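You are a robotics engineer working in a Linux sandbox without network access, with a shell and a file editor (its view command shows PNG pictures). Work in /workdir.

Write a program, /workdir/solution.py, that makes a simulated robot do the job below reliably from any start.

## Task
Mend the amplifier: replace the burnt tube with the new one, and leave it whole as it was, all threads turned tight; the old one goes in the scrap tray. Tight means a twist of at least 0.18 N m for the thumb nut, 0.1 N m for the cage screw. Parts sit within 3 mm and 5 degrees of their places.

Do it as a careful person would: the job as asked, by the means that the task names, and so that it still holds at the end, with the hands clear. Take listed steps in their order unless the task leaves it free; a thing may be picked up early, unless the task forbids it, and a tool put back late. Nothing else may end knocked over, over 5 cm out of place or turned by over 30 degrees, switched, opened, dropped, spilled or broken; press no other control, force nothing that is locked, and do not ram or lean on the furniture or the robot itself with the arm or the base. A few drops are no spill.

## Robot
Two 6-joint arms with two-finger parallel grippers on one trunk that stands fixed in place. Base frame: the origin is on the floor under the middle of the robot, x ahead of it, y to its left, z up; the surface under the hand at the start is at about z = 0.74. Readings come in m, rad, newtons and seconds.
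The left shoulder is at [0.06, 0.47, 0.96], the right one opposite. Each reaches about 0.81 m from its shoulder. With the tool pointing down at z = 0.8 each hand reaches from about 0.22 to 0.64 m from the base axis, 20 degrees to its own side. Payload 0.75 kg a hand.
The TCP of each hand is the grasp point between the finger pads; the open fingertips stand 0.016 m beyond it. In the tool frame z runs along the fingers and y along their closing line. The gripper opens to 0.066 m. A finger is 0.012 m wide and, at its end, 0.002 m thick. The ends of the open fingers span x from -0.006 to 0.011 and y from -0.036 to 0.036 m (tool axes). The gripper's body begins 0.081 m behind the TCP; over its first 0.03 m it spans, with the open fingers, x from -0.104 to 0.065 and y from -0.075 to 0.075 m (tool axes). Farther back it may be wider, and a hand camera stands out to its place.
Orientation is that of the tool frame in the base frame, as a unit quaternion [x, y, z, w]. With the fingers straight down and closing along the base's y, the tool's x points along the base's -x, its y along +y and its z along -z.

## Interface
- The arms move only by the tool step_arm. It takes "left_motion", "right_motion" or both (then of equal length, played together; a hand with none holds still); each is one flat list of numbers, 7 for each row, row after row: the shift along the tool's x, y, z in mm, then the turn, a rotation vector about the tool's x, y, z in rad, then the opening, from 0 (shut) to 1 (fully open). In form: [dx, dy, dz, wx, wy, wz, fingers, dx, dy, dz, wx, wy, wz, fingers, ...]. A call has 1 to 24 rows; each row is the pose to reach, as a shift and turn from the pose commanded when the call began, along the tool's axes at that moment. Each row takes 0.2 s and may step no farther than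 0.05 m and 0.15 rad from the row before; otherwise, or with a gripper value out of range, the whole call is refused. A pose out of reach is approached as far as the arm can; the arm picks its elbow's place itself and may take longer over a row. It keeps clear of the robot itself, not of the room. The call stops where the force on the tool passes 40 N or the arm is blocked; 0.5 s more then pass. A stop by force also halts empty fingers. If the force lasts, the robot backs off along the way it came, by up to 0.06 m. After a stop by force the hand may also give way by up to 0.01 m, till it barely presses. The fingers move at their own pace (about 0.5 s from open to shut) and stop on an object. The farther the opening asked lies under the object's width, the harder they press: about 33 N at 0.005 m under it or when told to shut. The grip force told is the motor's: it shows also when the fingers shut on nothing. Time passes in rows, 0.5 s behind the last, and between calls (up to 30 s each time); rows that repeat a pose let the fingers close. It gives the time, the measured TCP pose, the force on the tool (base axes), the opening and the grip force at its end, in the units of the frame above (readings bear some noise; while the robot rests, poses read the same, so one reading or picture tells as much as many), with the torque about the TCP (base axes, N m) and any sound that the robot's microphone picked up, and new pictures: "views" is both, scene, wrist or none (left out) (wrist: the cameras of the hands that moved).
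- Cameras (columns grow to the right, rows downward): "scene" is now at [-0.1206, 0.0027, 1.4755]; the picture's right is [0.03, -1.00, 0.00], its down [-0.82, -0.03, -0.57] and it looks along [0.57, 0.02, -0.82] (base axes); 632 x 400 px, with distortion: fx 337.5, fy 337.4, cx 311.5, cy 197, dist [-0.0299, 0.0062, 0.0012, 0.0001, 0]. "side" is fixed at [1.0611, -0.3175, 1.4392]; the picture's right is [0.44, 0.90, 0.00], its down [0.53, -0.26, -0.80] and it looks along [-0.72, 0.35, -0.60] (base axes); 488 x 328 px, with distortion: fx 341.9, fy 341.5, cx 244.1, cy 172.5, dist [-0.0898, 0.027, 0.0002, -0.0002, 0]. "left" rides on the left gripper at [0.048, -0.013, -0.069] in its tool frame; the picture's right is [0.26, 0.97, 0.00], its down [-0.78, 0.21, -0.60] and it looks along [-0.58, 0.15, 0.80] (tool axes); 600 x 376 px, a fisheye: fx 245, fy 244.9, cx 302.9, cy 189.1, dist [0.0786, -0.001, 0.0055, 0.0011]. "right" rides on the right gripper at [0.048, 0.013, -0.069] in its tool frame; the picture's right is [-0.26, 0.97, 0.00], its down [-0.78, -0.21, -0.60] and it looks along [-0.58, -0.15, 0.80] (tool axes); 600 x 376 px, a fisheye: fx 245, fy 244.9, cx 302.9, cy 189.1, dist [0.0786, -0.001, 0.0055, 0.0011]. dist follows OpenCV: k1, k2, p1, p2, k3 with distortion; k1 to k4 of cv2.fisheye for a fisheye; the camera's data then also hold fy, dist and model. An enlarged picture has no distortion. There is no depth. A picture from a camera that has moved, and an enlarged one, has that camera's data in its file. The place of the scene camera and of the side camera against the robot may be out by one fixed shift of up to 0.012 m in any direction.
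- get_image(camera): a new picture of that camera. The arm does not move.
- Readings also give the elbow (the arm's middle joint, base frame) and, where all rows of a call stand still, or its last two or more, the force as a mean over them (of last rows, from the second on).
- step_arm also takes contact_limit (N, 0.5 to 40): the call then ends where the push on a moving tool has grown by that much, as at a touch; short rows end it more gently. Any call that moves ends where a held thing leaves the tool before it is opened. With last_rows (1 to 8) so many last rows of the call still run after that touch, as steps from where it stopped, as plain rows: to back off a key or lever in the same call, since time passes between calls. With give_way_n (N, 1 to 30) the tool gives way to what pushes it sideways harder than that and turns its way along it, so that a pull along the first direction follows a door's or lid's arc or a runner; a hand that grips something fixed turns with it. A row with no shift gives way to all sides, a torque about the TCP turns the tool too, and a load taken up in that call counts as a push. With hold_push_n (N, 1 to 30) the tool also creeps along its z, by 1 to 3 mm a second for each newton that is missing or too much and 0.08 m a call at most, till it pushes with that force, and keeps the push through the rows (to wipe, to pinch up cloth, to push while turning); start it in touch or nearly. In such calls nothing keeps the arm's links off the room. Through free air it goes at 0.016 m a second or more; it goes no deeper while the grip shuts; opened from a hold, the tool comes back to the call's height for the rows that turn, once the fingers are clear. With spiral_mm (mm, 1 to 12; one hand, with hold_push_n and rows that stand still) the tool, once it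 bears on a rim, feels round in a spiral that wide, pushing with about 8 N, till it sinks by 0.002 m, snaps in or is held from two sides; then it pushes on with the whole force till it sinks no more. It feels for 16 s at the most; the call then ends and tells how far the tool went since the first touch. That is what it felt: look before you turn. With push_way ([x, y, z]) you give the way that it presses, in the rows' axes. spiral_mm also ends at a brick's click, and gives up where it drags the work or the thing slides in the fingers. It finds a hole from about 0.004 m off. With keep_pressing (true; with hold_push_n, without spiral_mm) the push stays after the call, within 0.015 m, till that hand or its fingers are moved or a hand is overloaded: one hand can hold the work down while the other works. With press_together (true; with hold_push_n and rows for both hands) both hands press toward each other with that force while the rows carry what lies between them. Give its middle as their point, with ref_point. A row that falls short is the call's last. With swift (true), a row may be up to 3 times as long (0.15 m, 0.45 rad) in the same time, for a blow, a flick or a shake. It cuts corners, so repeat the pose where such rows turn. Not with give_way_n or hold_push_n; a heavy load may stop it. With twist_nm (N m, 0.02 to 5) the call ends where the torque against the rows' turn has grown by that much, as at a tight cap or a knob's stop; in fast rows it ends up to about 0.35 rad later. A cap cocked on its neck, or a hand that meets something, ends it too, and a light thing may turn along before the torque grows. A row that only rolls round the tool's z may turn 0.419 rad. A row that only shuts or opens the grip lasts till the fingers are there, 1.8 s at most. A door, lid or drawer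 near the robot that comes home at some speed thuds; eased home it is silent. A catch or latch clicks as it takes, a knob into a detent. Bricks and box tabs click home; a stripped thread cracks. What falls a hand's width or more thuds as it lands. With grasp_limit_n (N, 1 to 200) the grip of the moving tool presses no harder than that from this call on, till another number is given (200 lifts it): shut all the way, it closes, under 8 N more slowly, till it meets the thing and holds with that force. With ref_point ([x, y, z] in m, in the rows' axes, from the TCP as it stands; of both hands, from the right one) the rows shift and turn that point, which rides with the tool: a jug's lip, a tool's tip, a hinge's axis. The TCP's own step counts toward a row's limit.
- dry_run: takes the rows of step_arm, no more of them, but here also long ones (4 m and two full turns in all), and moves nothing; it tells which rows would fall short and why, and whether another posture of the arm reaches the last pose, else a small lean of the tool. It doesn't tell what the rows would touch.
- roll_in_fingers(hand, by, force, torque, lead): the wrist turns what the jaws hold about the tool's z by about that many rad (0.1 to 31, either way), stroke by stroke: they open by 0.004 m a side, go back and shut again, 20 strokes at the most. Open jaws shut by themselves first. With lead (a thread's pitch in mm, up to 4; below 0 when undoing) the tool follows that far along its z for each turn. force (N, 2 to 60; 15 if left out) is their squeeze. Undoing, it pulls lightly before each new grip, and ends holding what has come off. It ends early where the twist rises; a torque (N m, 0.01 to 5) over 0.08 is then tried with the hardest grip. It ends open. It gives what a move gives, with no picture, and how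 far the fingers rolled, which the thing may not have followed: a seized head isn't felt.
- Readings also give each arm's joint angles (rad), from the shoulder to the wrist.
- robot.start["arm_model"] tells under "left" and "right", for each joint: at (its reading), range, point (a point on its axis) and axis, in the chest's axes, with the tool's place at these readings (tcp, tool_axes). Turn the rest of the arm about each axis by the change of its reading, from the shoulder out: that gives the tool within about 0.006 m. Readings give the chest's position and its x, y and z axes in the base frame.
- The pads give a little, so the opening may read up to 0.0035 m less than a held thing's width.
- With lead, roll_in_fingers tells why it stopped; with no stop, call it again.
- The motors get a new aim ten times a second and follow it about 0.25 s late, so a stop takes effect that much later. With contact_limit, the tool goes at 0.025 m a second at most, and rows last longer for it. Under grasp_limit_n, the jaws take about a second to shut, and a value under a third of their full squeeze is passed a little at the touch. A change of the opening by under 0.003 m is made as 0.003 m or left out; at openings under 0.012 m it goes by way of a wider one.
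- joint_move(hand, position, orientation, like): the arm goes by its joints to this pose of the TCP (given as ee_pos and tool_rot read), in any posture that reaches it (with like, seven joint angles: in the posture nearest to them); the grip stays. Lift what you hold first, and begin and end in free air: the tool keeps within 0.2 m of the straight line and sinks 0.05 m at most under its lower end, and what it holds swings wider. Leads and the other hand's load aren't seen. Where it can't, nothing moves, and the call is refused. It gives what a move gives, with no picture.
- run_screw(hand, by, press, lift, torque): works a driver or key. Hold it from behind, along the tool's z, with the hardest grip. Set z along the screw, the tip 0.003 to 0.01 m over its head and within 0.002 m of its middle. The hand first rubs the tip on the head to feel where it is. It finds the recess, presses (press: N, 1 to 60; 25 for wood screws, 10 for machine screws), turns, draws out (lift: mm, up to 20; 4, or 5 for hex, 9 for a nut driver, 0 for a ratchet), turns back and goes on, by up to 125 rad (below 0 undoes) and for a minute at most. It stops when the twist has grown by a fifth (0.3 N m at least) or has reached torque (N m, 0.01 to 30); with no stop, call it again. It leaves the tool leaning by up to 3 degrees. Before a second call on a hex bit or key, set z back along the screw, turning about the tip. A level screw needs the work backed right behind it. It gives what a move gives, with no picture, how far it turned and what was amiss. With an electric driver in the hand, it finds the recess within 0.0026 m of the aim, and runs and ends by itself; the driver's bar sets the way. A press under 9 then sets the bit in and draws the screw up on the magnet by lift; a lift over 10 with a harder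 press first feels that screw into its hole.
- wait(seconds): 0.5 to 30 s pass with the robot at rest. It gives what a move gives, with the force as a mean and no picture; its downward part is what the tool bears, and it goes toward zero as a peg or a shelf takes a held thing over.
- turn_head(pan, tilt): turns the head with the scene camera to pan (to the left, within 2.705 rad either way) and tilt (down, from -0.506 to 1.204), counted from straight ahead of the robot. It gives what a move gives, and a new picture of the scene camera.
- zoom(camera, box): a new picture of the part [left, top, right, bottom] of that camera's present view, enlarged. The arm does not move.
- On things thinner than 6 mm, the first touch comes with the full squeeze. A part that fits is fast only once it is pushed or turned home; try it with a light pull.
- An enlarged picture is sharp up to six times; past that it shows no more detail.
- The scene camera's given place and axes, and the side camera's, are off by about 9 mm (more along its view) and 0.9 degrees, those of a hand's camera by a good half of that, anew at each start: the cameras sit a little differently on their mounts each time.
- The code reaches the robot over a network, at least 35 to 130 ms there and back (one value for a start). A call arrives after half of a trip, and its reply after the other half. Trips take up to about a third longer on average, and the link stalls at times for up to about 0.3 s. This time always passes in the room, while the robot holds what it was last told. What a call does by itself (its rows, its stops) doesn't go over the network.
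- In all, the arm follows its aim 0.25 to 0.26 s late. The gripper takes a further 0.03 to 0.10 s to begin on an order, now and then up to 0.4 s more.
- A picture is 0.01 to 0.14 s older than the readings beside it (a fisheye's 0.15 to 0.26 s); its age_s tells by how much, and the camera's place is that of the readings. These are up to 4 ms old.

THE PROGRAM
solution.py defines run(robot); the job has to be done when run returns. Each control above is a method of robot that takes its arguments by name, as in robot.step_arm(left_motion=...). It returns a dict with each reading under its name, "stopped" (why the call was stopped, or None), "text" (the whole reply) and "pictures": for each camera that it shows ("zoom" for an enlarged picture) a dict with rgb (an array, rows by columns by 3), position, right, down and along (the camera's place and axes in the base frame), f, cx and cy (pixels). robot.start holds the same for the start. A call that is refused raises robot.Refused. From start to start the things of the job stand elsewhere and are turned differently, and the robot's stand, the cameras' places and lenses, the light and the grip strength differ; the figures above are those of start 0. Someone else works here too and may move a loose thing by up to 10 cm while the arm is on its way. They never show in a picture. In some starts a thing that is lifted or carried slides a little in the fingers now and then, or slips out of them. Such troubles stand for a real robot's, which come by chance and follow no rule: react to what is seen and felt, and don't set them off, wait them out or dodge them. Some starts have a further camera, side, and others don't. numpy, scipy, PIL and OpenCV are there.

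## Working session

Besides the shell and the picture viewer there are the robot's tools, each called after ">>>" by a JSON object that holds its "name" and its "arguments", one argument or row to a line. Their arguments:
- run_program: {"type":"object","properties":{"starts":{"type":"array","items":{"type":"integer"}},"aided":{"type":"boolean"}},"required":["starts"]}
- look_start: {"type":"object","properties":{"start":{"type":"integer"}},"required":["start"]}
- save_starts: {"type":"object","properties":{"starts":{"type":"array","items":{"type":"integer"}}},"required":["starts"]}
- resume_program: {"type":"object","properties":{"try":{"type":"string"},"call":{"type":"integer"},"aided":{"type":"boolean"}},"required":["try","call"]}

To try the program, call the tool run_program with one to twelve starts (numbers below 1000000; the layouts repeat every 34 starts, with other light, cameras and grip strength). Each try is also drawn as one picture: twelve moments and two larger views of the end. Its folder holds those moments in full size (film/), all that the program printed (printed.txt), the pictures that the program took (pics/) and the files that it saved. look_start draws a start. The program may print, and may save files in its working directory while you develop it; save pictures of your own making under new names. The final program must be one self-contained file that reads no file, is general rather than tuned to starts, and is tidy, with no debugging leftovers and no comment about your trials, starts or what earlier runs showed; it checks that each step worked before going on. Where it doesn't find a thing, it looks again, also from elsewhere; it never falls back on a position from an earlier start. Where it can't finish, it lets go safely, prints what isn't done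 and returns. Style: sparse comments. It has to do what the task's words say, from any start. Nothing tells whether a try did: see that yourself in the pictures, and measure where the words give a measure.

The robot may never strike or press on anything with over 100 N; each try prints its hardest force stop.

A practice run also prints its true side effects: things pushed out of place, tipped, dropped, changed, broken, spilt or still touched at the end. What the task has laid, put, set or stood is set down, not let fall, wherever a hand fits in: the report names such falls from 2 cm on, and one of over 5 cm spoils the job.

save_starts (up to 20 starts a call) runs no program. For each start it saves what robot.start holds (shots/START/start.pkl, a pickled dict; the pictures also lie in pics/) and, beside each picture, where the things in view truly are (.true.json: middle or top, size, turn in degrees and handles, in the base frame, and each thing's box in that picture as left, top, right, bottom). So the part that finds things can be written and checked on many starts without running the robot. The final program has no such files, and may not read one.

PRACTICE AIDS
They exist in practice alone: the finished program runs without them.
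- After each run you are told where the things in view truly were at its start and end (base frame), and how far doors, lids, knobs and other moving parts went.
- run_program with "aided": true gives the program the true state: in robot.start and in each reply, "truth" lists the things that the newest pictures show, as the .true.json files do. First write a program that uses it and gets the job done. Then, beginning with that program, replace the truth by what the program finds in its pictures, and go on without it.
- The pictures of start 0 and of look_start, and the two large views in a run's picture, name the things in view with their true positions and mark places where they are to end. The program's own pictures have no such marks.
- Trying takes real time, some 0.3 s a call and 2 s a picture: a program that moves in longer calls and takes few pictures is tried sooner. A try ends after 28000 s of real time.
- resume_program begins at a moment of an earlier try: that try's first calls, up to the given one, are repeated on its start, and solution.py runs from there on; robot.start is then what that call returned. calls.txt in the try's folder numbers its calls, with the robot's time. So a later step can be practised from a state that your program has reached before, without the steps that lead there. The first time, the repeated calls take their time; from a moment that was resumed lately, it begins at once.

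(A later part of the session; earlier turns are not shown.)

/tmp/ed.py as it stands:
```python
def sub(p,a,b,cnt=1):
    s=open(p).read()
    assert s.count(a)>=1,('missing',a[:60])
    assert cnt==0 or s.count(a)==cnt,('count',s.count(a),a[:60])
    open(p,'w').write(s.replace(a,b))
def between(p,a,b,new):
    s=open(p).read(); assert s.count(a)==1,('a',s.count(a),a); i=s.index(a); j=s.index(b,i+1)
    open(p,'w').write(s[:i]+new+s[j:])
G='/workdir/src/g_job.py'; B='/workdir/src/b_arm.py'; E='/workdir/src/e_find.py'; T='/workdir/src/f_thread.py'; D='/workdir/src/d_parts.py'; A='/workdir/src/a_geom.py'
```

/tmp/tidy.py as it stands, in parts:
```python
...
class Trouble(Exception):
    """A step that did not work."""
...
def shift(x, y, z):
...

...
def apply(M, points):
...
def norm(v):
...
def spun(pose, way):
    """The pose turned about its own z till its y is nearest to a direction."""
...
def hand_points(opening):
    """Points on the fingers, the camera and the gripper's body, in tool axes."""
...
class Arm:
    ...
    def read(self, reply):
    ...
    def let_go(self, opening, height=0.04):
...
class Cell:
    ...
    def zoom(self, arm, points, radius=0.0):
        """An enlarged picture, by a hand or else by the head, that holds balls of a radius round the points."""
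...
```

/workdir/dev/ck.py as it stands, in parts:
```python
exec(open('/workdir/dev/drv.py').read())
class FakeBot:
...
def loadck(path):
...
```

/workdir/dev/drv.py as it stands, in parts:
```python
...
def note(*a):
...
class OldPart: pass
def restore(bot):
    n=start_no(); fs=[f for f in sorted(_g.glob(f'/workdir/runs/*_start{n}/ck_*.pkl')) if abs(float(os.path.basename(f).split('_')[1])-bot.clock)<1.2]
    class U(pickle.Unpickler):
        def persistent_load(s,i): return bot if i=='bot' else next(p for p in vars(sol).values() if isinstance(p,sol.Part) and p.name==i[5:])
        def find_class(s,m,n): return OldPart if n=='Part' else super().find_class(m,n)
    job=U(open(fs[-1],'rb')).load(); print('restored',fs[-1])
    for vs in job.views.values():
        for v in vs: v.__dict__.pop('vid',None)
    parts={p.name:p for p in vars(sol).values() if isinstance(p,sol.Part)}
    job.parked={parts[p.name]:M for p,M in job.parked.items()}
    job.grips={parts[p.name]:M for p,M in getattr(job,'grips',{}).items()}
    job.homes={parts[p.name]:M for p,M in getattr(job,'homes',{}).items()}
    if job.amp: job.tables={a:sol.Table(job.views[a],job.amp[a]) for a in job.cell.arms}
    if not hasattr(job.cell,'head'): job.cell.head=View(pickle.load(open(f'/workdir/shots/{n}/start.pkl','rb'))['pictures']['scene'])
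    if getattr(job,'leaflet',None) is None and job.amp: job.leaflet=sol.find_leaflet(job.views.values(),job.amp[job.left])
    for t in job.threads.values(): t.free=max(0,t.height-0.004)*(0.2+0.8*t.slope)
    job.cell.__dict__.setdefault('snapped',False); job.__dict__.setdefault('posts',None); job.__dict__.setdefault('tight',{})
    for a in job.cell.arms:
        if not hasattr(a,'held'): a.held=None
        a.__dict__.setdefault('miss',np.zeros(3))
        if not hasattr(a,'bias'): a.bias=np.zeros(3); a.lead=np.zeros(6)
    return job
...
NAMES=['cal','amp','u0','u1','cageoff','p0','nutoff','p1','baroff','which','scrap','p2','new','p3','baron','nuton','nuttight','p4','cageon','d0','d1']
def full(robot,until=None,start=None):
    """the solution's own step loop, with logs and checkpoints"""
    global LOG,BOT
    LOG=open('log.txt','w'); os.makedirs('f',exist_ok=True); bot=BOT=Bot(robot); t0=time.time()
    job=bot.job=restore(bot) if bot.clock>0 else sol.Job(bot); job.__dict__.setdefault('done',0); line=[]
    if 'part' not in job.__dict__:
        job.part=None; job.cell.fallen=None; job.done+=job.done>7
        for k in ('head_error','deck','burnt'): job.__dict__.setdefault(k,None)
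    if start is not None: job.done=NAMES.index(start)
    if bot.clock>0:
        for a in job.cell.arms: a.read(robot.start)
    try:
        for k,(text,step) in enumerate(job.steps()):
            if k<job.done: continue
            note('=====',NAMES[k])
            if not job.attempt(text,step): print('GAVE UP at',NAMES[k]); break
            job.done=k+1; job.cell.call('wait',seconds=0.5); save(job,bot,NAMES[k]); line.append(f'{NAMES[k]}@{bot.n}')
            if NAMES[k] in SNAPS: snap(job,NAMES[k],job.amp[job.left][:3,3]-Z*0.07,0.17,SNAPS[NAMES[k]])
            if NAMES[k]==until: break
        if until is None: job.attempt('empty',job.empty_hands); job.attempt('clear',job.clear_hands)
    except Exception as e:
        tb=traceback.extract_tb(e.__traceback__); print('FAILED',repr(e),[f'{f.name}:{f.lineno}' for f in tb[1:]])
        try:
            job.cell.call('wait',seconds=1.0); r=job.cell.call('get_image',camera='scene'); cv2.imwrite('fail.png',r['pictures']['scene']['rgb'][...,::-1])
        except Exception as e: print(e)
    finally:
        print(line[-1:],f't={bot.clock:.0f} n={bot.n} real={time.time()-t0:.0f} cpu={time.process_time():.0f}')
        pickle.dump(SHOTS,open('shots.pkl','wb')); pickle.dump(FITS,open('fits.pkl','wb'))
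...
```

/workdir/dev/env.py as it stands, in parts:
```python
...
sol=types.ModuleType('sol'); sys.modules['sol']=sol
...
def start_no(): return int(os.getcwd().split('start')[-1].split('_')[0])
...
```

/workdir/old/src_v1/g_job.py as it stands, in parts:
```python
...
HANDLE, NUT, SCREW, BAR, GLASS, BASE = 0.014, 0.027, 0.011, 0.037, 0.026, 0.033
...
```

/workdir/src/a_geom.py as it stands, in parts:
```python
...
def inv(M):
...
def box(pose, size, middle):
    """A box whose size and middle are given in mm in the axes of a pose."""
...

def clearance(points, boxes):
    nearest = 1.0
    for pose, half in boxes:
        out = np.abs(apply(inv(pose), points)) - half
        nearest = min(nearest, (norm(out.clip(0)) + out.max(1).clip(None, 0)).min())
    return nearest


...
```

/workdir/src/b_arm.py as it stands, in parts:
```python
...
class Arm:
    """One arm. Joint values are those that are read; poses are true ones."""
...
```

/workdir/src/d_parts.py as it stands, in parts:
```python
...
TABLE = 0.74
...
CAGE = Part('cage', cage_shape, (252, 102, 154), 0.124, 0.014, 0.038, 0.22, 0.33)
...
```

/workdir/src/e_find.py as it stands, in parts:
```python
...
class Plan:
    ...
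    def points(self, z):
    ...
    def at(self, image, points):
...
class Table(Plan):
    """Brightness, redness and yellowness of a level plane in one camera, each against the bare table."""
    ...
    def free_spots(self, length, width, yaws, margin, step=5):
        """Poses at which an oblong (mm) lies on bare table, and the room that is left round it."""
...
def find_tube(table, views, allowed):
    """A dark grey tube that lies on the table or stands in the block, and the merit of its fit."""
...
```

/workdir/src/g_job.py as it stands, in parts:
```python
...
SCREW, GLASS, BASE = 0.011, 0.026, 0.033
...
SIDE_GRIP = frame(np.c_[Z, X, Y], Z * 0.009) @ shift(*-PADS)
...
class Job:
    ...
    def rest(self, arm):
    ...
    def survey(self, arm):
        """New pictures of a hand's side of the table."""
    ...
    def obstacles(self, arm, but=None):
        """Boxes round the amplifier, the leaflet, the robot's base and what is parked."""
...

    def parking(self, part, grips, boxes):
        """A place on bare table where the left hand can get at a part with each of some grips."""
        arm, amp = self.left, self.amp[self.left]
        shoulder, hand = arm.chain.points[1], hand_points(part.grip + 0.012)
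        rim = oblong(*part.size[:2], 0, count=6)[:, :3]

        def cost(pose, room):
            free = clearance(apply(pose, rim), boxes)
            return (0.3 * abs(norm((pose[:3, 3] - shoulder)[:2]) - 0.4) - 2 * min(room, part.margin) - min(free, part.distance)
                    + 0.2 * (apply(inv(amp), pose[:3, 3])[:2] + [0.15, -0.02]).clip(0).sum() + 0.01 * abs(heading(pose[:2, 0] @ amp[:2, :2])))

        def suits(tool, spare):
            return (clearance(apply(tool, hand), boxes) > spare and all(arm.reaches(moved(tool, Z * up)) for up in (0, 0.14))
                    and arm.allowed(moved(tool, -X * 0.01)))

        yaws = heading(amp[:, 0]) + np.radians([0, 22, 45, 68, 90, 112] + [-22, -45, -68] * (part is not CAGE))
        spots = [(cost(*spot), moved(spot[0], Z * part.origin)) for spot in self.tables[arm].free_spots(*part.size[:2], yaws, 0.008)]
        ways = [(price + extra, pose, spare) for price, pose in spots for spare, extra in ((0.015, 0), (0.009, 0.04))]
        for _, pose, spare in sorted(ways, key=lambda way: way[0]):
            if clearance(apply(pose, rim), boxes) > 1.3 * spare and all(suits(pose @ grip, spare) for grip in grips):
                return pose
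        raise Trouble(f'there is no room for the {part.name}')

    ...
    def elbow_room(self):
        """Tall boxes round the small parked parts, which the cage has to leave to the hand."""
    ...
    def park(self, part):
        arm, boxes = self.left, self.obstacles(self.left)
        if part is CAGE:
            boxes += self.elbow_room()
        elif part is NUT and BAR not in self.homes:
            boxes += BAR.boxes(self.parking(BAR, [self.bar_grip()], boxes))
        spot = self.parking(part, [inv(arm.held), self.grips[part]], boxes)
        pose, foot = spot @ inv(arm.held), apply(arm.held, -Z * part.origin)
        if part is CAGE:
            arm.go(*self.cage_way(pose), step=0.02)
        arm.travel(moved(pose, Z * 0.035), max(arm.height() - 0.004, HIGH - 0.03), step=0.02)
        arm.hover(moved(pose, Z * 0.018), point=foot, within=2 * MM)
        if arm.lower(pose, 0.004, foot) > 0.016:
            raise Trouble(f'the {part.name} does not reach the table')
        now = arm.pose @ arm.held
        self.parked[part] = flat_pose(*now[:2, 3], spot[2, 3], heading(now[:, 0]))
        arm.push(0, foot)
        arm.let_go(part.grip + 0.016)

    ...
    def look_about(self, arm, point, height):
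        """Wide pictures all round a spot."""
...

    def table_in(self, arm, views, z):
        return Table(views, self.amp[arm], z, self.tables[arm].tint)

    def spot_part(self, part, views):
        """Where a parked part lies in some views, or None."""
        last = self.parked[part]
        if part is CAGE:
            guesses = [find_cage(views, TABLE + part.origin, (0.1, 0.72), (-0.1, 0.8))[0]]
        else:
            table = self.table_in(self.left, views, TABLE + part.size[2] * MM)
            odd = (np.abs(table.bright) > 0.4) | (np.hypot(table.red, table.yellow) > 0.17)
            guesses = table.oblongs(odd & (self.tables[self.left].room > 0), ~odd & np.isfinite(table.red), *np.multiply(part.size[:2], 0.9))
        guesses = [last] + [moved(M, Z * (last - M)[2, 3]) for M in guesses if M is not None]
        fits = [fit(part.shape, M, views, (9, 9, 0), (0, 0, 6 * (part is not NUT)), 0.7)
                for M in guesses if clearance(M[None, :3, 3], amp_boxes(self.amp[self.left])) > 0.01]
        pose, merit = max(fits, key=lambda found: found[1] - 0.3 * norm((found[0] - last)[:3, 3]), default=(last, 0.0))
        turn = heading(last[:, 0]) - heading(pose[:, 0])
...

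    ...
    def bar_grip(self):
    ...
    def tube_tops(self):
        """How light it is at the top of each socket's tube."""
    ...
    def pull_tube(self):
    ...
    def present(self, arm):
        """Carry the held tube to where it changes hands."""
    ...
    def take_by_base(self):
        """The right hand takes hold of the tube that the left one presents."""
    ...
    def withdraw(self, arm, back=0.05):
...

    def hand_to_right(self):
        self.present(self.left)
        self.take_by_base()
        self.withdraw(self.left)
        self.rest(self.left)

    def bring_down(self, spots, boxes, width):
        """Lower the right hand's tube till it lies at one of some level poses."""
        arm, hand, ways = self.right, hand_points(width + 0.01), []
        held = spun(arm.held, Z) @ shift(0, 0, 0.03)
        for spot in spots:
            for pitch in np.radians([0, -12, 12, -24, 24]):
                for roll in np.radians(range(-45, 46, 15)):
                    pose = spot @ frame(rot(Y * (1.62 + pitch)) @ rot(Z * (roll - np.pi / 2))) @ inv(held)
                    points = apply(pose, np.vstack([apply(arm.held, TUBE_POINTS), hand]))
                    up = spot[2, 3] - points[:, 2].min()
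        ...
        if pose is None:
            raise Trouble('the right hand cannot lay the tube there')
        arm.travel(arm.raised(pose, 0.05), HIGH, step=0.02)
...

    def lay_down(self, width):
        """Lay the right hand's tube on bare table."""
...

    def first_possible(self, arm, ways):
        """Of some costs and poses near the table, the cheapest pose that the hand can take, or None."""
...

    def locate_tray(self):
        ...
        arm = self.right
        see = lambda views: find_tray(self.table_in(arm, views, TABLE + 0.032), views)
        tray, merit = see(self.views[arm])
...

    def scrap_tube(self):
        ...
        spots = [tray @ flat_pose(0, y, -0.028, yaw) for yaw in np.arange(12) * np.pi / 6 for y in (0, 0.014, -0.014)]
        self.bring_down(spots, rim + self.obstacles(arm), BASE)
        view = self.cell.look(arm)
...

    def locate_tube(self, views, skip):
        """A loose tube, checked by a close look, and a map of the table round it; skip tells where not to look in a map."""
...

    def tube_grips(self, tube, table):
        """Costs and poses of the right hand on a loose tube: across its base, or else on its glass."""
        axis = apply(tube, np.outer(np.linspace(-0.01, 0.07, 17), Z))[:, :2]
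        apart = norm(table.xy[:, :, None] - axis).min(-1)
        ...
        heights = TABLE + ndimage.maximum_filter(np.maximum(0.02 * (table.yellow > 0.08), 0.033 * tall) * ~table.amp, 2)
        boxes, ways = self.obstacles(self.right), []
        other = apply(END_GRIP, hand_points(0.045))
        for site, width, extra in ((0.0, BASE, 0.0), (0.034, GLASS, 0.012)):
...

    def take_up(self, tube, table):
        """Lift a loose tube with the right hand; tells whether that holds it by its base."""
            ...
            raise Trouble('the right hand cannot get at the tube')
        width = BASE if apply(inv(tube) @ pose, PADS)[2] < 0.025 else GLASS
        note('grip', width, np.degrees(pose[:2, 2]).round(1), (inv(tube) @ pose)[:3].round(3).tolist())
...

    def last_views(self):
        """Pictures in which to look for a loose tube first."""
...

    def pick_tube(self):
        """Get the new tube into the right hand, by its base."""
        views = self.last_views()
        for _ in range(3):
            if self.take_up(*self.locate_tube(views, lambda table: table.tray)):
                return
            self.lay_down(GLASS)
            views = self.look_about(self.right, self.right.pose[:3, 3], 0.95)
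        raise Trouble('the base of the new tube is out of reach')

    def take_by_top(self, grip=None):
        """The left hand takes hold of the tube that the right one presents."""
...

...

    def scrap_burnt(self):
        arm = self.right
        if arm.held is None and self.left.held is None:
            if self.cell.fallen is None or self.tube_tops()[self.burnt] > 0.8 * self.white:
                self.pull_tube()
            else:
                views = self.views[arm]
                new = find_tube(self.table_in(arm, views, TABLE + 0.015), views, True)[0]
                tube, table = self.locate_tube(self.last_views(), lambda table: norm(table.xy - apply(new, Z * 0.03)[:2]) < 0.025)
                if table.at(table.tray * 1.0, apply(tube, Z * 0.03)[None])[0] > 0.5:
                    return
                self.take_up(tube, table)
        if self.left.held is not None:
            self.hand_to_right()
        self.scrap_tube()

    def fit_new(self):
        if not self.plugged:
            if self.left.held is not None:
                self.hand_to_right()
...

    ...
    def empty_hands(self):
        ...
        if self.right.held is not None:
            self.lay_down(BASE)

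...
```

```bash
cd /workdir && python - <<'E'
exec(open('/tmp/ed.py').read())
between(A,"def clearance(points, boxes):","\n\n\n",'''def distances(points, boxes):
    """How far each point is from the nearest box."""
    outs = [np.abs(apply(inv(pose), points)) - half for pose, half in boxes]
    return np.min([norm(out.clip(0)) + out.max(-1).clip(None, 0) for out in outs], 0, initial=1.0)


def clearance(points, boxes):
    return distances(points, boxes).min()''')
# nut parking
between(G,"        arm, boxes = self.left, self.obstacles(self.left)\n        if part is CAGE:\n            boxes += self.elbow_room()","        pose, foot = spot @ inv(arm.held)",
'''        arm, boxes = self.left, self.obstacles(self.left)
        grips, spared = [inv(arm.held), self.grips[part]], self.elbow_room() if part is CAGE else []
        try:
            if part is NUT and BAR not in self.homes:
                spared = BAR.boxes(self.parking(BAR, [self.bar_grip()], boxes))
            spot = self.parking(part, grips, boxes + spared)
        except Trouble:
            spot = self.parking(part, grips, boxes, 0.005)
''')
sub(G,"def parking(self, part, grips, boxes):","def parking(self, part, grips, boxes, least=0.009):")
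sub(G,"((0.015, 0), (0.009, 0.04))]","((0.015, 0), (0.009, 0.04), (0.005, 0.2)) if spare >= least]")
# tubes by either hand
between(G,"    def hand_to_right(self):","        held = spun(arm.held, Z) @ shift(0, 0, 0.03)",
'''    def hand_to_right(self):
        """Pass the left hand's tube on, or lay it down for the right hand if it is held crosswise."""
        if abs(self.left.held[2, 2]) < 0.85:
            self.lay_down(self.left)
        else:
            self.present(self.left)
            self.take_by_base()
            self.withdraw(self.left)
        self.rest(self.left)

    def bring_down(self, arm, spots, boxes):
        """Lower a hand's tube till it lies at one of some level poses."""
        hand, ways = hand_points(arm.width + 0.011), []
''')
sub(G,"raise Trouble('the right hand cannot lay the tube there')","raise Trouble(f'the {arm.side} hand cannot lay the tube there')")
between(G,"    def lay_down(self, width):","    def first_possible(",
'''    def lay_down(self, arm):
        """Lay a hand's tube on bare table, as far to the right as it can."""
        boxes = self.obstacles(arm)
        cost = lambda pose, room: (0.3 * norm(pose[:2, 3] - (0.36, -0.34)) - min(room, 0.05) - 4 * min(clearance(pose[None, :3, 3], boxes), 0.07)
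                                   + 4 * max(norm((pose[:3, 3] - arm.chain.points[1])[:2]), 0.6))
        spots = sorted(self.tables[arm].free_spots(90, 60, np.arange(8) * np.pi / 4, 0.012), key=lambda spot: cost(*spot))
        self.bring_down(arm, [spot for spot, _ in spots[:24]], boxes)
        self.cell.fallen = arm.pose @ arm.held
        arm.let_go(arm.width + 0.011, 0.05)

''')
sub(G,"self.bring_down(spots, rim + self.obstacles(arm), BASE)","self.bring_down(arm, spots, rim + self.obstacles(arm))")
between(G,"    def locate_tube(self, views, skip):","        axis = apply(tube, np.outer",
'''    def look_at(self, point, height):
        """Wide pictures round a spot, by the left hand only if it is too far for the right one."""
        far = norm((point - self.right.chain.points[1])[:2]) > 0.66
        self.rest(self.right if far else self.left)
        return self.look_about(self.left if far else self.right, point, height)

    def locate_tube(self, skip):
        """A loose tube, checked by a close look: the hand that saw it, its pose and a map; skip tells where not to look in a map."""
        fallen, plan, refuted = self.cell.fallen, self.tables[self.right], []
        arms = [self.right] + [self.left] * (fallen is not None)
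        area = np.any([norm(plan.xy - arm.chain.points[1, :2]) < 0.68 for arm in arms], 0)
        area &= (distances(plan.points(TABLE + 0.015), self.obstacles(self.right)) > 0.005) & (distances(plan.points(0.93), self.leaflet) > 0.04)
        views = self.views[self.right] if fallen is None else self.look_at(fallen[:3, 3], 0.96)
        for attempt in range(6 + 2 * len(arms)):
            if attempt and attempt % 2 == 0:
                views, refuted = self.survey(arms[(attempt // 2 - 1) % len(arms)]), refuted * (attempt != 6)
            allowed = np.all([area] + [norm(plan.xy - spot) > 0.03 for spot in refuted], 0)
            table = self.table_in(views, TABLE + 0.015)
            guess = find_tube(table, views, allowed & ~skip(table))[0]
            for _ in range(2 * (guess is not None)):
                spot = apply(guess, Z * 0.03)
                refuted.append(spot[:2])
                close = self.look_at(spot, 0.93)
                arm, table = close[0].owner, self.table_in(close, TABLE + 0.015)
                guess, merit = find_tube(table, close, allowed & ~skip(table) & (norm(plan.xy - spot[:2]) < 0.14))
                note('close', merit)
                if guess is None:
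                    break
                if norm((apply(guess, Z * 0.03) - spot)[:2]) < 0.04:
                    sharp = [self.cell.zoom(arm, apply(guess, Z * 0.03), 0.055)]
                    if merit + fit(tube_shape, guess, sharp, (2, 2, 2), (2, 2, 0), 0.3)[1] > 0.68:
                        return arm, guess, table
                    break
        raise Trouble('the tube is not in sight')

    def tube_grips(self, arm, tube, table):
        """Costs and poses of a hand on a loose tube: across its base, or else on its glass."""
''')
sub(G,"boxes, ways = self.obstacles(self.right), []\n        other","boxes, ways = self.obstacles(arm), []\n        other")
between(G,"    def take_up(self, tube, table):","        width = BASE if",
'''    def take_up(self, arm, tube, table):
        """Lift a loose tube; tells whether the hand holds it by its base."""
        pose = self.first_possible(arm, self.tube_grips(arm, tube, table))
        if pose is None:
            raise Trouble(f'the {arm.side} hand cannot get at the tube')
''')
between(G,"    def last_views(self):","    def take_by_top(",
'''    def pick_tube(self):
        """Get the new tube into the right hand, by its base."""
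        for _ in range(4):
            arm, tube, table = self.locate_tube(lambda table: table.tray)
            if self.take_up(arm, tube, table) and arm is self.right:
                return
            self.lay_down(arm)
        raise Trouble('the base of the new tube is out of reach')

''')
between(G,"    def scrap_burnt(self):","    def fit_new(self):",
'''    def scrap_burnt(self):
        for _ in range(3):
            if self.right.held is None and self.left.held is None:
                if self.cell.fallen is None or self.tube_tops()[self.burnt] > 0.8 * self.white:
                    self.pull_tube()
                else:
                    views = self.views[self.right]
                    new = find_tube(self.table_in(views, TABLE + 0.015), views, True)[0]
                    arm, tube, table = self.locate_tube(lambda table: norm(table.xy - apply(new, Z * 0.03)[:2]) < 0.025)
                    if table.at(table.tray * 1.0, apply(tube, Z * 0.03)[None])[0] > 0.5:
                        return
                    self.take_up(arm, tube, table)
            if self.left.held is not None:
                self.hand_to_right()
            if self.right.held is not None:
                return self.scrap_tube()
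        raise Trouble("the burnt tube is out of the right hand's reach")

''')
sub(G,"self.lay_down(BASE)","self.lay_down(self.right)")
sub(G,'''    def table_in(self, arm, views, z):
        return Table(views, self.amp[arm], z, self.tables[arm].tint)''','''    def table_in(self, views, z):
        return Table(views, self.amp[views[0].owner], z, self.tables[views[0].owner].tint)''')
sub(G,"self.table_in(self.left, views,","self.table_in(views,")
sub(G,"self.table_in(arm, views, TABLE + 0.032)","self.table_in(views, TABLE + 0.032)")
E
grep -n "table_in" src/g_job.py; grep -n "def find_leaflet" -A22 src/e_find.py; grep -n "def amp_boxes" -A10 src/*.py; sed -n '/^class View/,/def lens/p' src/*.py | head -30
```

```text
284:    def table_in(self, views, z):
293:            table = self.table_in(views, TABLE + part.size[2] * MM)
723:        see = lambda views: find_tray(self.table_in(views, TABLE + 0.032), views)
767:            table = self.table_in(views, TABLE + 0.015)
773:                arm, table = close[0].owner, self.table_in(close, TABLE + 0.015)
939:                    new = find_tube(self.table_in(views, TABLE + 0.015), views, True)[0]
181:def find_leaflet(views, amp):
182-    """Steps of boxes round the leaflet, if there is one."""
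183-    guess = amp @ shift(0, 0.205, TABLE - STRAP)
184-    near = [view for own in views for view in facing(own, guess[:3, 3], 4)]
185-    fits = [fit(leaflet_shape, guess @ shift(x, 0, 0), near, (55, 55, 0), (0, 0, 14), 2.0) for x in (-0.1, 0, 0.1) if near]
186-    foot, merit = max(fits, key=lambda found: found[1], default=(None, 0.0))
187-    return [box(foot, (424, 200 - 45 * k, 90 * (k + 1)), (0, 100 + 22.5 * k, 45 * (k + 1))) for k in range(3) if merit > 0.3]
188-
189-
190-def find_tube(table, views, allowed):
191-    """A dark grey tube that lies on the table or stands in the block, and the merit of its fit."""
192-    dark = np.nan_to_num(-table.bright - 3 * (table.red + table.yellow), nan=1).clip(0, 1)
193-    wide = ndimage.minimum_filter(ndimage.uniform_filter(dark * ~table.amp, 3) > 0.5, 19)
194-    wide = ndimage.maximum_filter(wide, 21) | ndimage.binary_dilation(table.amp, iterations=4)
195-    guesses = [(M @ frame(rot(Z * turn) @ rot(Y * 1.66)) @ shift(0, side, -0.033), (4, 4, 14), (12, 4, 0))
196-               for M in table.oblongs(dark * (allowed & ~wide), np.where(wide, 0.6, 1 - dark), 72, 22)
197-               for turn in (0, np.pi) for side in (-0.006, 0, 0.006)]
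198-    guesses += [(moved(M, Z * 0.004), (10, 10, 3), (0, 0, 0))
199-                for M in table.oblongs((table.yellow < 0.06) & allowed, (table.yellow > 0.08) & (table.bright > 0), 24, 24, 2)]
200-    fits = [fit(tube_shape, fit(tube_shape, M, near, *limits, 1.4)[0], near, *np.multiply(limits, 0.6), 0.7)
201-            for M, *limits in guesses if len(near := facing(views, M[:3, 3], 4)) > 1]
202-    along = lambda image, M: table.at(np.nan_to_num(image), apply(M, np.outer(np.linspace(-0.012, 0.078, 30), Z)))
203-    # The screwdriver's handle is grey as well, but has orange ends.
src/d_parts.py:105:def amp_boxes(amp):
src/d_parts.py-106-    return [box(amp, (280, 190, 56), (0, 36, -152)), box(amp, (250, 72, 80), (0, 90, -84)),
src/d_parts.py-107-            box(amp, (10, 10, 104), (-24, 0, -72)), box(amp, (34, 34, 84), (66, 0, -82)),
src/d_parts.py-108-            *[box(amp @ post, (14, 14, 122), (0, 0, -63)) for post in POSTS]]
src/d_parts.py-109-
src/d_parts.py-110-
src/d_parts.py-111-@dataclass(frozen=True)
src/d_parts.py-112-class Part:
src/d_parts.py-113-    """A part that is taken off and parked."""
src/d_parts.py-114-    name: str
src/d_parts.py-115-    shape: object
class View:
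    """A picture with its lens; the owner turns the told camera pose into the true one."""

    tube = None

    def __init__(self, picture, owner=None):
        self.rgb = picture['rgb']
        self.size = np.array(self.rgb.shape[1::-1])
        self.focal = np.array([picture['f'], picture.get('fy', picture['f'])])
        self.centre = np.array([picture['cx'], picture['cy']])
        self.model, self.dist = picture.get('model'), picture.get('dist')
        axes = np.array([picture['right'], picture['down'], picture['along']]).T
        self.told = frame(square_up(axes), picture['position'])
        self.owner = owner
        if owner:
            self.joints, self.opening = owner.q.copy(), owner.width
        self.cache = {}
        self.update()

    def update(self):
        self.pose = self.owner.camera_pose(self) if self.owner else self.told
        self.eye = self.pose[:3, 3]
        self.tool = self.owner.pose_at(self.joints) if self.owner else None

    def without(self, error):
        """Move the camera so that it shows things where they are, not off by an error."""
        self.pose = inv(error) @ self.pose
        self.eye = self.pose[:3, 3]
        return self
```

```bash
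cd /workdir && python - <<'E'
exec(open('/tmp/ed.py').read())
sub(G,"        area &= (distances(plan.points(TABLE + 0.015), self.obstacles(self.right)) > 0.005) & (distances(plan.points(0.93), self.leaflet) > 0.04)\n","        area &= distances(plan.points(TABLE + 0.015), self.obstacles(self.right)) > 0.005\n")
between(G,"        boxes = self.obstacles(arm)\n        cost = lambda pose, room","        self.bring_down(arm, [spot for",
'''        boxes = self.obstacles(arm)

        def cost(pose, room):
            amiss = [0.02 - room, 0.07 - clearance(pose[None, :3, 3], boxes), norm((pose[:3, 3] - arm.chain.points[1])[:2]) - 0.6]
            return 0.3 * norm(pose[:2, 3] - (0.36, -0.34)) - min(room, 0.05) + 8 * np.clip(amiss, 0, None).sum()

        spots = sorted(self.tables[arm].free_spots(90, 60, np.arange(8) * np.pi / 4, 0.01), key=lambda spot: cost(*spot))
''')
E
cat > /tmp/t11.py <<'E'
exec(open('/workdir/dev/ck.py').read())
sol.Arm.allowed=lambda s,p: True
class Stop(Exception): pass
for d in sys.argv[1:]:
    job=loadck(_g.glob(f'runs/{d}/ck_*_p2.pkl')[0]); out=[]
    for arm in job.cell.arms:
        arm.held=inv(shift(0,0,0.034)@SIDE_GRIP); arm.width=0.025
        def tr(pose,*a,**k): out.append((arm.side,(pose@arm.held@shift(0,0,0.03))[:2,3].round(3).tolist(),round(float(norm(((pose@arm.held)[:3,3]-job.right.chain.points[1])[:2])),2))); raise Stop
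        arm.travel=tr; t0=time.time()
        try: job.lay_down(arm)
        except Stop: pass
        except Trouble as e: out.append(str(e))
        out.append(round(time.time()-t0,1))
    print(d,job.amp[job.left][:2,3].round(2),out)
E
python /tmp/t11.py 093_start605 093_start616 093_start623 093_start596 093_start626 093_start627 093_start620
```

```text
093_start605 [0.36 0.05] [('left', [0.535, 0.27], 0.86), 1.9, ('right', [0.565, -0.33], 0.55), 1.2]
093_start616 [0.35 0.15] [('left', [0.235, 0.345], 0.86), 1.6, ('right', [0.535, -0.24], 0.5), 1.0]
093_start623 [ 0.41 -0.04] [('left', [0.25, 0.015], 0.49), 1.8, ('right', [0.55, -0.315], 0.53), 1.3]
093_start596 [ 0.36 -0.04] [('left', [0.565, 0.15], 0.8), 2.0, ('right', [0.52, -0.255], 0.48), 1.1]
093_start626 [0.45 0.07] [('left', [0.265, -0.09], 0.41), 1.8, ('right', [0.43, -0.315], 0.39), 1.2]
093_start627 [0.46 0.11] [('left', [0.295, 0.015], 0.51), 1.9, ('right', [0.355, -0.3], 0.31), 1.2]
093_start620 [0.41 0.11] [('left', [0.265, 0.03], 0.51), 1.9, ('right', [0.37, -0.27], 0.35), 1.2]
```

```bash
cd /workdir && python - <<'E'
exec(open('/tmp/ed.py').read())
between(G,"    def lay_down(self, arm):","        self.bring_down(arm, [spot for",
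'''    def lay_down(self, arm):
        """Lay a hand's tube on bare table, within the right hand's reach."""
        boxes, shoulders = self.obstacles(arm), np.array([own.chain.points[1, :2] for own in (arm, self.right)])

        def cost(pose, room):
            amiss = [0.035 - room, 0.07 - clearance(pose[None, :3, 3], boxes), norm(pose[:2, 3] - shoulders).max() - 0.6]
            return 0.3 * norm(pose[:2, 3] - (0.36, -0.34)) - min(room, 0.06) + 4 * np.clip(amiss, 0, None).sum()

        spots = sorted(self.tables[self.right].free_spots(88, 30, np.arange(8) * np.pi / 4, 0.006), key=lambda spot: cost(*spot))
''')
E
python /tmp/t11.py 093_start605 093_start616 093_start623 093_start596 093_start626 093_start627 093_start620
```

```text
093_start605 [0.36 0.05] [('left', [0.22, 0.09], 0.55), 1.4, ('right', [0.55, -0.315], 0.52), 1.4]
093_start616 [0.35 0.15] [('left', [0.22, 0.075], 0.54), 1.2, ('right', [0.535, -0.24], 0.5), 1.2]
093_start623 [ 0.41 -0.04] [('left', [0.25, 0.03], 0.51), 1.6, ('right', [0.55, -0.285], 0.51), 1.6]
093_start596 [ 0.36 -0.04] [('left', [0.22, -0.09], 0.38), 1.4, ('right', [0.52, -0.255], 0.48), 1.4]
093_start626 [0.45 0.07] [('left', [0.265, -0.09], 0.41), 1.5, ('right', [0.43, -0.3], 0.4), 1.4]
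093_start627 [0.46 0.11] [('left', [0.31, -0.015], 0.49), 1.4, ('right', [0.355, -0.3], 0.31), 1.4]
093_start620 [0.41 0.11] [('left', [0.265, 0.045], 0.53), 1.5, ('right', [0.34, -0.3], 0.3), 1.5]
```

```bash
cd /workdir && python - <<'E'
exec(open('/tmp/ed.py').read())
P='/workdir/dev/drv.py'
sub(P,"def restore(bot):\n    n=start_no(); fs=[f for f in sorted(_g.glob(f'/workdir/runs/*_start{n}/ck_*.pkl')) if abs(float(os.path.basename(f).split('_')[1])-bot.clock)<1.2]",
"def restore(bot,ck=None):\n    n=start_no(); fs=_g.glob(ck) if ck else [f for f in sorted(_g.glob(f'/workdir/runs/*_start{n}/ck_*.pkl')) if abs(float(os.path.basename(f).split('_')[1])-bot.clock)<1.2]")
sub(P,"def full(robot,until=None,start=None):","def full(robot,until=None,start=None,ck=None,prep=None):")
sub(P,"job=bot.job=restore(bot) if bot.clock>0 else sol.Job(bot); job.__dict__","job=bot.job=restore(bot,ck) if bot.clock>0 else sol.Job(bot); job.__dict__")
sub(P,"            if not job.attempt(text,step): print('GAVE UP","""            if prep:
                def step(real=step,todo=[prep]):
                    if todo: todo.pop()(job); raise Trouble('resumed')
                    real()
                prep=None
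            if not job.attempt(text,step): print('GAVE UP""")
E
cat > solution.py <<'E'
exec(open('/workdir/dev/drv.py').read())
def prep(job):
    a=job.right; a.aim=a.q.copy(); a.adrift=True; a.grip=0.0; job.cell.fallen=shift(0.2,-0.01,0.97)
def run(robot): full(robot,until='new',ck='/workdir/runs/093_start605/ck_*_p2.pkl',prep=prep)
E
```

```text
(no output)
```

>>> {"name": "resume_program", "arguments": {
  "try": "093_start605",
  "call": 340
}}

```text
start 605: the program ran to its end; ended at 1421 s after 405 calls; force stops 0; side effects: none; picture: runs/095_start605/film.png
truly, at the start (base frame, m): tube retainer bar middle [0.359, 0.084, 0.879], turned -90.0 degrees; tube cage middle [0.359, 0.06, 0.873], turned -90.0 degrees; rectifier tube middle [0.359, -0.006, 0.838], turned -90.0 degrees; tube middle [0.359, 0.048, 0.842], turned -90.0 degrees; tube middle [0.226, -0.018, 0.755], turned 40.0 degrees; thumb nut middle [0.359, 0.084, 0.893], turned -90.0 degrees; cage screw middle [0.359, 0.168, 0.916], turned -90.0 degrees; cage screw middle [0.359, -0.048, 0.916], turned -90.0 degrees; burnt tube middle [0.359, 0.12, 0.842], turned -90.0 degrees; scrap top [0.405, -0.283, 0.744], turned 161.0 degrees; tube power amplifier middle [0.395, 0.06, 0.829], turned -90.0 degrees; cross screwdriver middle [0.419, -0.137, 0.755], turned 8.0 degrees; scrap tray middle [0.405, -0.283, 0.756], turned 161.0 degrees; leaflet middle [0.681, -0.017, 0.873], turned -80.0 degrees
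truly, at the end (base frame, m): tube retainer bar middle [0.396, 0.278, 0.746], turned 0.0 degrees; tube cage middle [0.454, 0.429, 0.817], turned 0.0 degrees; rectifier tube middle [0.359, -0.006, 0.838], turned -90.0 degrees; tube middle [0.359, 0.048, 0.842], turned -90.0 degrees; tube middle [0.201, 0.1, 0.756], turned 171.0 degrees; thumb nut middle [0.26, 0.278, 0.748], turned 34.0 degrees; cage screw middle [0.346, 0.429, 0.86], turned 138.0 degrees; cage screw middle [0.561, 0.43, 0.86], turned 131.0 degrees; burnt tube middle [0.403, -0.289, 0.759], turned -41.0 degrees; scrap top [0.405, -0.283, 0.744], turned 161.0 degrees; tube power amplifier middle [0.395, 0.06, 0.829], turned -90.0 degrees; leaflet middle [0.681, -0.017, 0.873], turned -80.0 degrees; scrap tray middle [0.405, -0.283, 0.756], turned 161.0 degrees; cross screwdriver middle [0.419, -0.137, 0.755], turned 8.0 degrees; medium diffuser block middle [0.53, -0.585, 0.778], turned 95.0 degrees
restored /workdir/runs/093_start605/ck_622.6_p2.pkl
plug the new tube in: resumed
   at call 0 ('Trouble', ['step:112'])
plug the new tube in: the left hand cannot reach [0.293 0.221 0.823]
   at call 24 ('Trouble', ['step:113', 'fit_new:958', 'pick_tube:827', 'take_up:819', 'grasp:188', 'travel:303', 'go:292', 'route:272', 'need:198'])
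plug the new tube in: the left hand cannot reach [0.304 0.211 0.843]
   at call 47 ('Trouble', ['step:113', 'fit_new:958', 'pick_tube:827', 'take_up:819', 'grasp:188', 'travel:303', 'go:292', 'route:272', 'need:198'])
plug the new tube in: the left hand cannot reach [ 0.723 -0.546  0.939]
   at call 217 ('Trouble', ['step:113', 'fit_new:958', 'pick_tube:826', 'locate_tube:775', 'look_at:757', 'look_about:280', 'over:150', 'rolled:156'])
plug the new tube in: the tube is not in sight
   at call 405 ('Trouble', ['step:113', 'fit_new:958', 'pick_tube:826', 'locate_tube:786'])
GAVE UP at new
[] t=1421 n=405 real=651 cpu=113
```

```bash
cd /workdir && grep -v "^#   miss\| zoom \|get_image\|^# fit" runs/095_start605/log.txt | cut -c1-190 | sed -n 1,62p
```

```text
# ===== new
# TROUBLE resumed Trouble ['step:112']
1 665.9 r set_grip<back_off<attempt n=1 tip=[236.1 -31.5 968.8] tilt=[-10.9  18.8] q6=1.442 bend=1.33 w=30.0 sq=0 F=[-4.5 -5.8 -3.6] 
2 667.4 r go<back_off<attempt n=4 tip=[ 244.4  -45.  1011.4] tilt=[-10.3  19.3] q6=1.458 bend=1.26 w=30.0 sq=0 F=[-0.6  0.8 -9.3] 
3 668.3 l go<travel<rest n=1 tip=[ 299.8  381.3 1044.1] tilt=[ 0.2 -0. ] q6=-0.184 bend=1.73 w=66.1 sq=0 F=[ 5.  -3.1  3.9] 
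4 669.4 r set_grip<look_about<look_at n=1 tip=[ 245.8  -45.2 1013.7] tilt=[-10.3  19.6] q6=1.454 bend=1.26 w=66.1 sq=0 F=[ 4.2  8.  -5. ] 
5 670.2 joint_move anchor<travel<look_about 
6 672.7 r go<travel<look_about n=9 tip=[200.7  -9.9 961.1] tilt=[0.1 0.2] q6=2.098 bend=1.02 w=66.1 sq=0 F=[2.3 2.7 7.1] 
8 675.0 r roll<look_about<look_at n=7 tip=[200.2 -10.3 958.1] tilt=[ 0.  -0.2] q6=0.009 bend=1.02 w=66.1 sq=0 F=[ 0.7 -2.3  3.2] 
10 677.1 r roll<look_about<look_at n=7 tip=[199.9 -10.7 957. ] tilt=[-0.1 -0.4] q6=-2.096 bend=1.02 w=66.1 sq=0 F=[-0.6 -2.9  2.1] 
12 684.2 r go<travel<rest n=24 tip=[ 282.6 -309.3 1037.1] tilt=[ 0.2 -0.1] q6=-0.423 bend=1.68 w=66.1 sq=0 F=[10.2  9.2  3.7] 
13 685.9 r go<travel<rest n=5 tip=[ 299.5 -379.4 1043.4] tilt=[-0.1 -0. ] q6=-0.134 bend=1.71 w=66.1 sq=0 F=[9.9 4.4 1.8] 
14 686.7 l set_grip<look_about<look_at n=1 tip=[ 298.2  382.3 1042.4] tilt=[-0.2  0.1] q6=-0.183 bend=1.74 w=66.1 sq=0 F=[ 2.1 -0.9  1.4] 
15 692.2 l go<travel<look_about n=24 tip=[226.8 182.3 931.7] tilt=[ 0.8 -0. ] q6=-2.085 bend=1.79 w=66.1 sq=0 F=[ 1.2 -1.8  6.3] 
16 693.0 l go<travel<look_about n=1 tip=[226.7 182.5 931.4] tilt=[0.8 0. ] q6=-2.085 bend=1.79 w=66.1 sq=0 F=[-0.8 -1.   6.6] 
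18 695.2 l roll<look_about<look_at n=7 tip=[226.9 182.8 929.9] tilt=[0.7 0.2] q6=0.012 bend=1.79 w=66.1 sq=0 F=[ 0.3 -0.2  2.8] 
20 697.4 l roll<look_about<look_at n=7 tip=[227.  183.5 929.4] tilt=[0.7 0.4] q6=2.110 bend=1.80 w=66.1 sq=0 F=[-1.4  2.3  1.6] 
# close 0.4402349935387488
23 697.4 dry_run allowed<first_possible<take_up every row is in reach
# grip 0.033 [ 11.2 -32. ] [[0.0, 0.591, 0.807, -0.01], [-0.0, -0.807, 0.591, -0.007], [1.0, 0.0, 0.0, 0.007]]
24 702.7 l set_grip<grasp<take_up n=1 tip=[226.7 183.7 929. ] tilt=[0.7 0.4] q6=2.110 bend=1.80 w=45.1 sq=0 F=[ 1.2 -0.8  3. ] 
# TROUBLE the left hand cannot reach [0.293 0.221 0.823] Trouble ['step:113', 'fit_new:958', 'pick_tube:827', 'take_up:819', 'grasp:188', 'travel:303', 'go:292', 'route:272', 'need:198']
25 703.7 l set_grip<back_off<attempt n=1 tip=[226.8 184.  928.8] tilt=[0.6 0.4] q6=2.110 bend=1.80 w=57.1 sq=0 F=[ 0.6 -0.8  3.2] 
26 705.2 l go<back_off<attempt n=4 tip=[223.7 184.9 970.7] tilt=[1.2 0.4] q6=2.124 bend=1.72 w=57.1 sq=0 F=[ 1.6  0.3 -8.9] 
27 710.4 l go<travel<rest n=22 tip=[ 296.9  380.7 1047.3] tilt=[ 1.  -0.3] q6=-0.173 bend=1.74 w=57.1 sq=0 F=[ 0.6 -1.4 -8.5] 
28 711.2 r set_grip<look_about<look_at n=1 tip=[ 298.  -381.  1044.3] tilt=[-0.1 -0.1] q6=-0.133 bend=1.72 w=66.1 sq=0 F=[4.1 2.3 0.9] 
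29 716.9 r go<travel<look_about n=24 tip=[207.1 -39.5 985.1] tilt=[-0.   0.1] q6=-1.911 bend=1.10 w=66.1 sq=0 F=[ -4.1 -17.4  -5.1] 
30 718.5 r go<travel<look_about n=5 tip=[198.1 -10.2 961.3] tilt=[-0.1 -0. ] q6=-2.094 bend=1.02 w=66.1 sq=0 F=[1.7 3.5 7.2] 
32 720.9 r roll<look_about<look_at n=7 tip=[198.6  -9.5 957.9] tilt=[-0.  -0.1] q6=-0.002 bend=1.02 w=66.1 sq=0 F=[-2.2 -7.8  0.3] 
34 723.1 r roll<look_about<look_at n=7 tip=[198.3  -9.9 957.6] tilt=[-0.1 -0.2] q6=2.097 bend=1.02 w=66.1 sq=0 F=[-2.6 -7.6  0.3] 
36 729.6 r go<travel<rest n=22 tip=[ 300.4 -379.5 1043.5] tilt=[-0.1  0.1] q6=-0.129 bend=1.71 w=66.1 sq=0 F=[10.6  4.3  2.6] 
37 730.6 l set_grip<look_about<look_at n=1 tip=[ 297.2  381.  1051.1] tilt=[ 1.4 -0.4] q6=-0.175 bend=1.73 w=66.1 sq=0 F=[ 2.5  0.  -1.2] 
38 736.1 l go<travel<look_about n=24 tip=[226.3 183.3 931.2] tilt=[0.6 0. ] q6=-2.087 bend=1.80 w=66.1 sq=0 F=[ 2.2 -1.1  7.5] 
39 737.0 l go<travel<look_about n=1 tip=[226.2 183.2 930.7] tilt=[0.6 0.1] q6=-2.087 bend=1.80 w=66.1 sq=0 F=[0.9 0.1 6.8] 
41 739.1 l roll<look_about<look_at n=7 tip=[225.9 183.5 929.6] tilt=[0.6 0.2] q6=0.013 bend=1.80 w=66.1 sq=0 F=[-0.9  1.8  2.1] 
43 741.3 l roll<look_about<look_at n=7 tip=[225.4 183.4 929.5] tilt=[0.4 0.2] q6=2.107 bend=1.80 w=66.1 sq=0 F=[-1.2  0.4  3.5] 
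# close 0.4496849781054059
46 741.3 dry_run allowed<first_possible<take_up every row is in reach
# grip 0.033 [ 10.9 -32.1] [[-0.0, 0.591, 0.807, -0.01], [-0.0, -0.807, 0.591, -0.007], [1.0, 0.0, -0.0, 0.007]]
47 746.6 l set_grip<grasp<take_up n=1 tip=[225.7 183.8 929.1] tilt=[0.6 0.3] q6=2.111 bend=1.80 w=45.1 sq=0 F=[-1.3  4.1  0. ] 
# TROUBLE the left hand cannot reach [0.304 0.211 0.843] Trouble ['step:113', 'fit_new:958', 'pick_tube:827', 'take_up:819', 'grasp:188', 'travel:303', 'go:292', 'route:272', 'need:198']
48 748.5 l set_grip<back_off<attempt n=1 tip=[225.6 183.9 929.1] tilt=[0.6 0.4] q6=2.112 bend=1.80 w=57.1 sq=0 F=[-0.9  0.5 -0.6] 
49 749.9 l go<back_off<attempt n=4 tip=[224.5 185.3 970.7] tilt=[1.3 0.1] q6=2.121 bend=1.72 w=57.1 sq=0 F=[ 0.7 -1.  -9.4] 
50 755.1 l go<travel<rest n=22 tip=[ 296.3  381.8 1047. ] tilt=[ 0.9 -0.3] q6=-0.175 bend=1.74 w=57.1 sq=0 F=[ 0.3 -1.1 -8.9] 
51 756.0 r set_grip<look_about<look_at n=1 tip=[ 298.4 -381.2 1044.2] tilt=[-0.2  0.2] q6=-0.133 bend=1.72 w=66.1 sq=0 F=[ 4.   1.4 -0.6] 
52 761.5 r go<travel<look_about n=24 tip=[207.2 -39.6 984.4] tilt=[0.1 0.1] q6=-1.911 bend=1.10 w=66.1 sq=0 F=[ -5.2 -18.1  -5.9] 
53 763.1 r go<travel<look_about n=5 tip=[199.2  -9.9 960.2] tilt=[0.1 0.2] q6=-2.093 bend=1.03 w=66.1 sq=0 F=[1.5 3.  6.6] 
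55 765.3 r roll<look_about<look_at n=7 tip=[198.1 -10.5 956.9] tilt=[-0.3 -0.3] q6=-0.007 bend=1.03 w=66.1 sq=0 F=[ 0.5 -1.   3. ] 
57 767.5 r roll<look_about<look_at n=7 tip=[198.2 -10.8 956.5] tilt=[-0.3 -0.4] q6=2.095 bend=1.03 w=66.1 sq=0 F=[ -3.6 -13.5  -3.5] 
59 774.1 r go<travel<rest n=22 tip=[ 299.1 -377.9 1044.6] tilt=[-0.2  0.1] q6=-0.124 bend=1.71 w=66.1 sq=0 F=[12.1  6.3  4.9] 
60 775.1 l set_grip<look_about<look_at n=1 tip=[ 297.2  382.1 1050.7] tilt=[ 1.5 -0.4] q6=-0.178 bend=1.73 w=66.1 sq=0 F=[ 7.3 -1.3  4.6] 
61 780.6 l go<travel<look_about n=24 tip=[232.2 182.9 932.2] tilt=[ 0.6 -0.1] q6=-2.090 bend=1.78 w=66.1 sq=0 F=[ 1.  -1.2  7.1] 
62 781.5 l go<travel<look_about n=1 tip=[232.2 183.  931.9] tilt=[ 0.5 -0. ] q6=-2.090 bend=1.78 w=66.1 sq=0 F=[ 1.  -0.1  6. ] 
64 783.6 l roll<look_about<look_at n=7 tip=[232.1 182.3 929.9] tilt=[0.5 0. ] q6=0.005 bend=1.78 w=66.1 sq=0 F=[-0.8  2.5  2.3] 
66 785.8 l roll<look_about<look_at n=7 tip=[232.3 182.9 929.2] tilt=[0.5 0.2] q6=2.107 bend=1.78 w=66.1 sq=0 F=[-1.4  3.   1.5] 
# close 0.46277068156604567
69 785.8 dry_run allowed<first_possible<take_up every row is in reach
# grip 0.033 [ 10.2 -32.2] [[-0.0, 0.591, 0.807, -0.01], [-0.0, -0.807, 0.591, -0.007], [1.0, 0.0, -0.0, 0.007]]
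70 791.2 l set_grip<grasp<take_up n=1 tip=[232.6 183.1 928.8] tilt=[0.6 0.4] q6=2.112 bend=1.78 w=45.1 sq=0 F=[-1.5  3.   1.9] 
71 795.8 l go<travel<grasp n=18 tip=[321.1 272.6 807.3] tilt=[21.5 -7.1] q6=1.649 bend=2.29 w=45.1 sq=0 F=[-0.9 -2.8  4.8] 
72 801.2 l place<hover<grasp n=24 tip=[271.5 187.6 810.5] tilt=[  8.3 -29.6] q6=-0.451 bend=2.30 w=45.1 sq=0 F=[ 0.7 -2.6  4.1] 
73 802.6 l place<hover<grasp n=3 tip=[269.9 194.1 791.4] tilt=[  8.2 -28.8] q6=-0.683 bend=2.32 w=45.1 sq=0 F=[-0.4 -0.9  4.5] 
```

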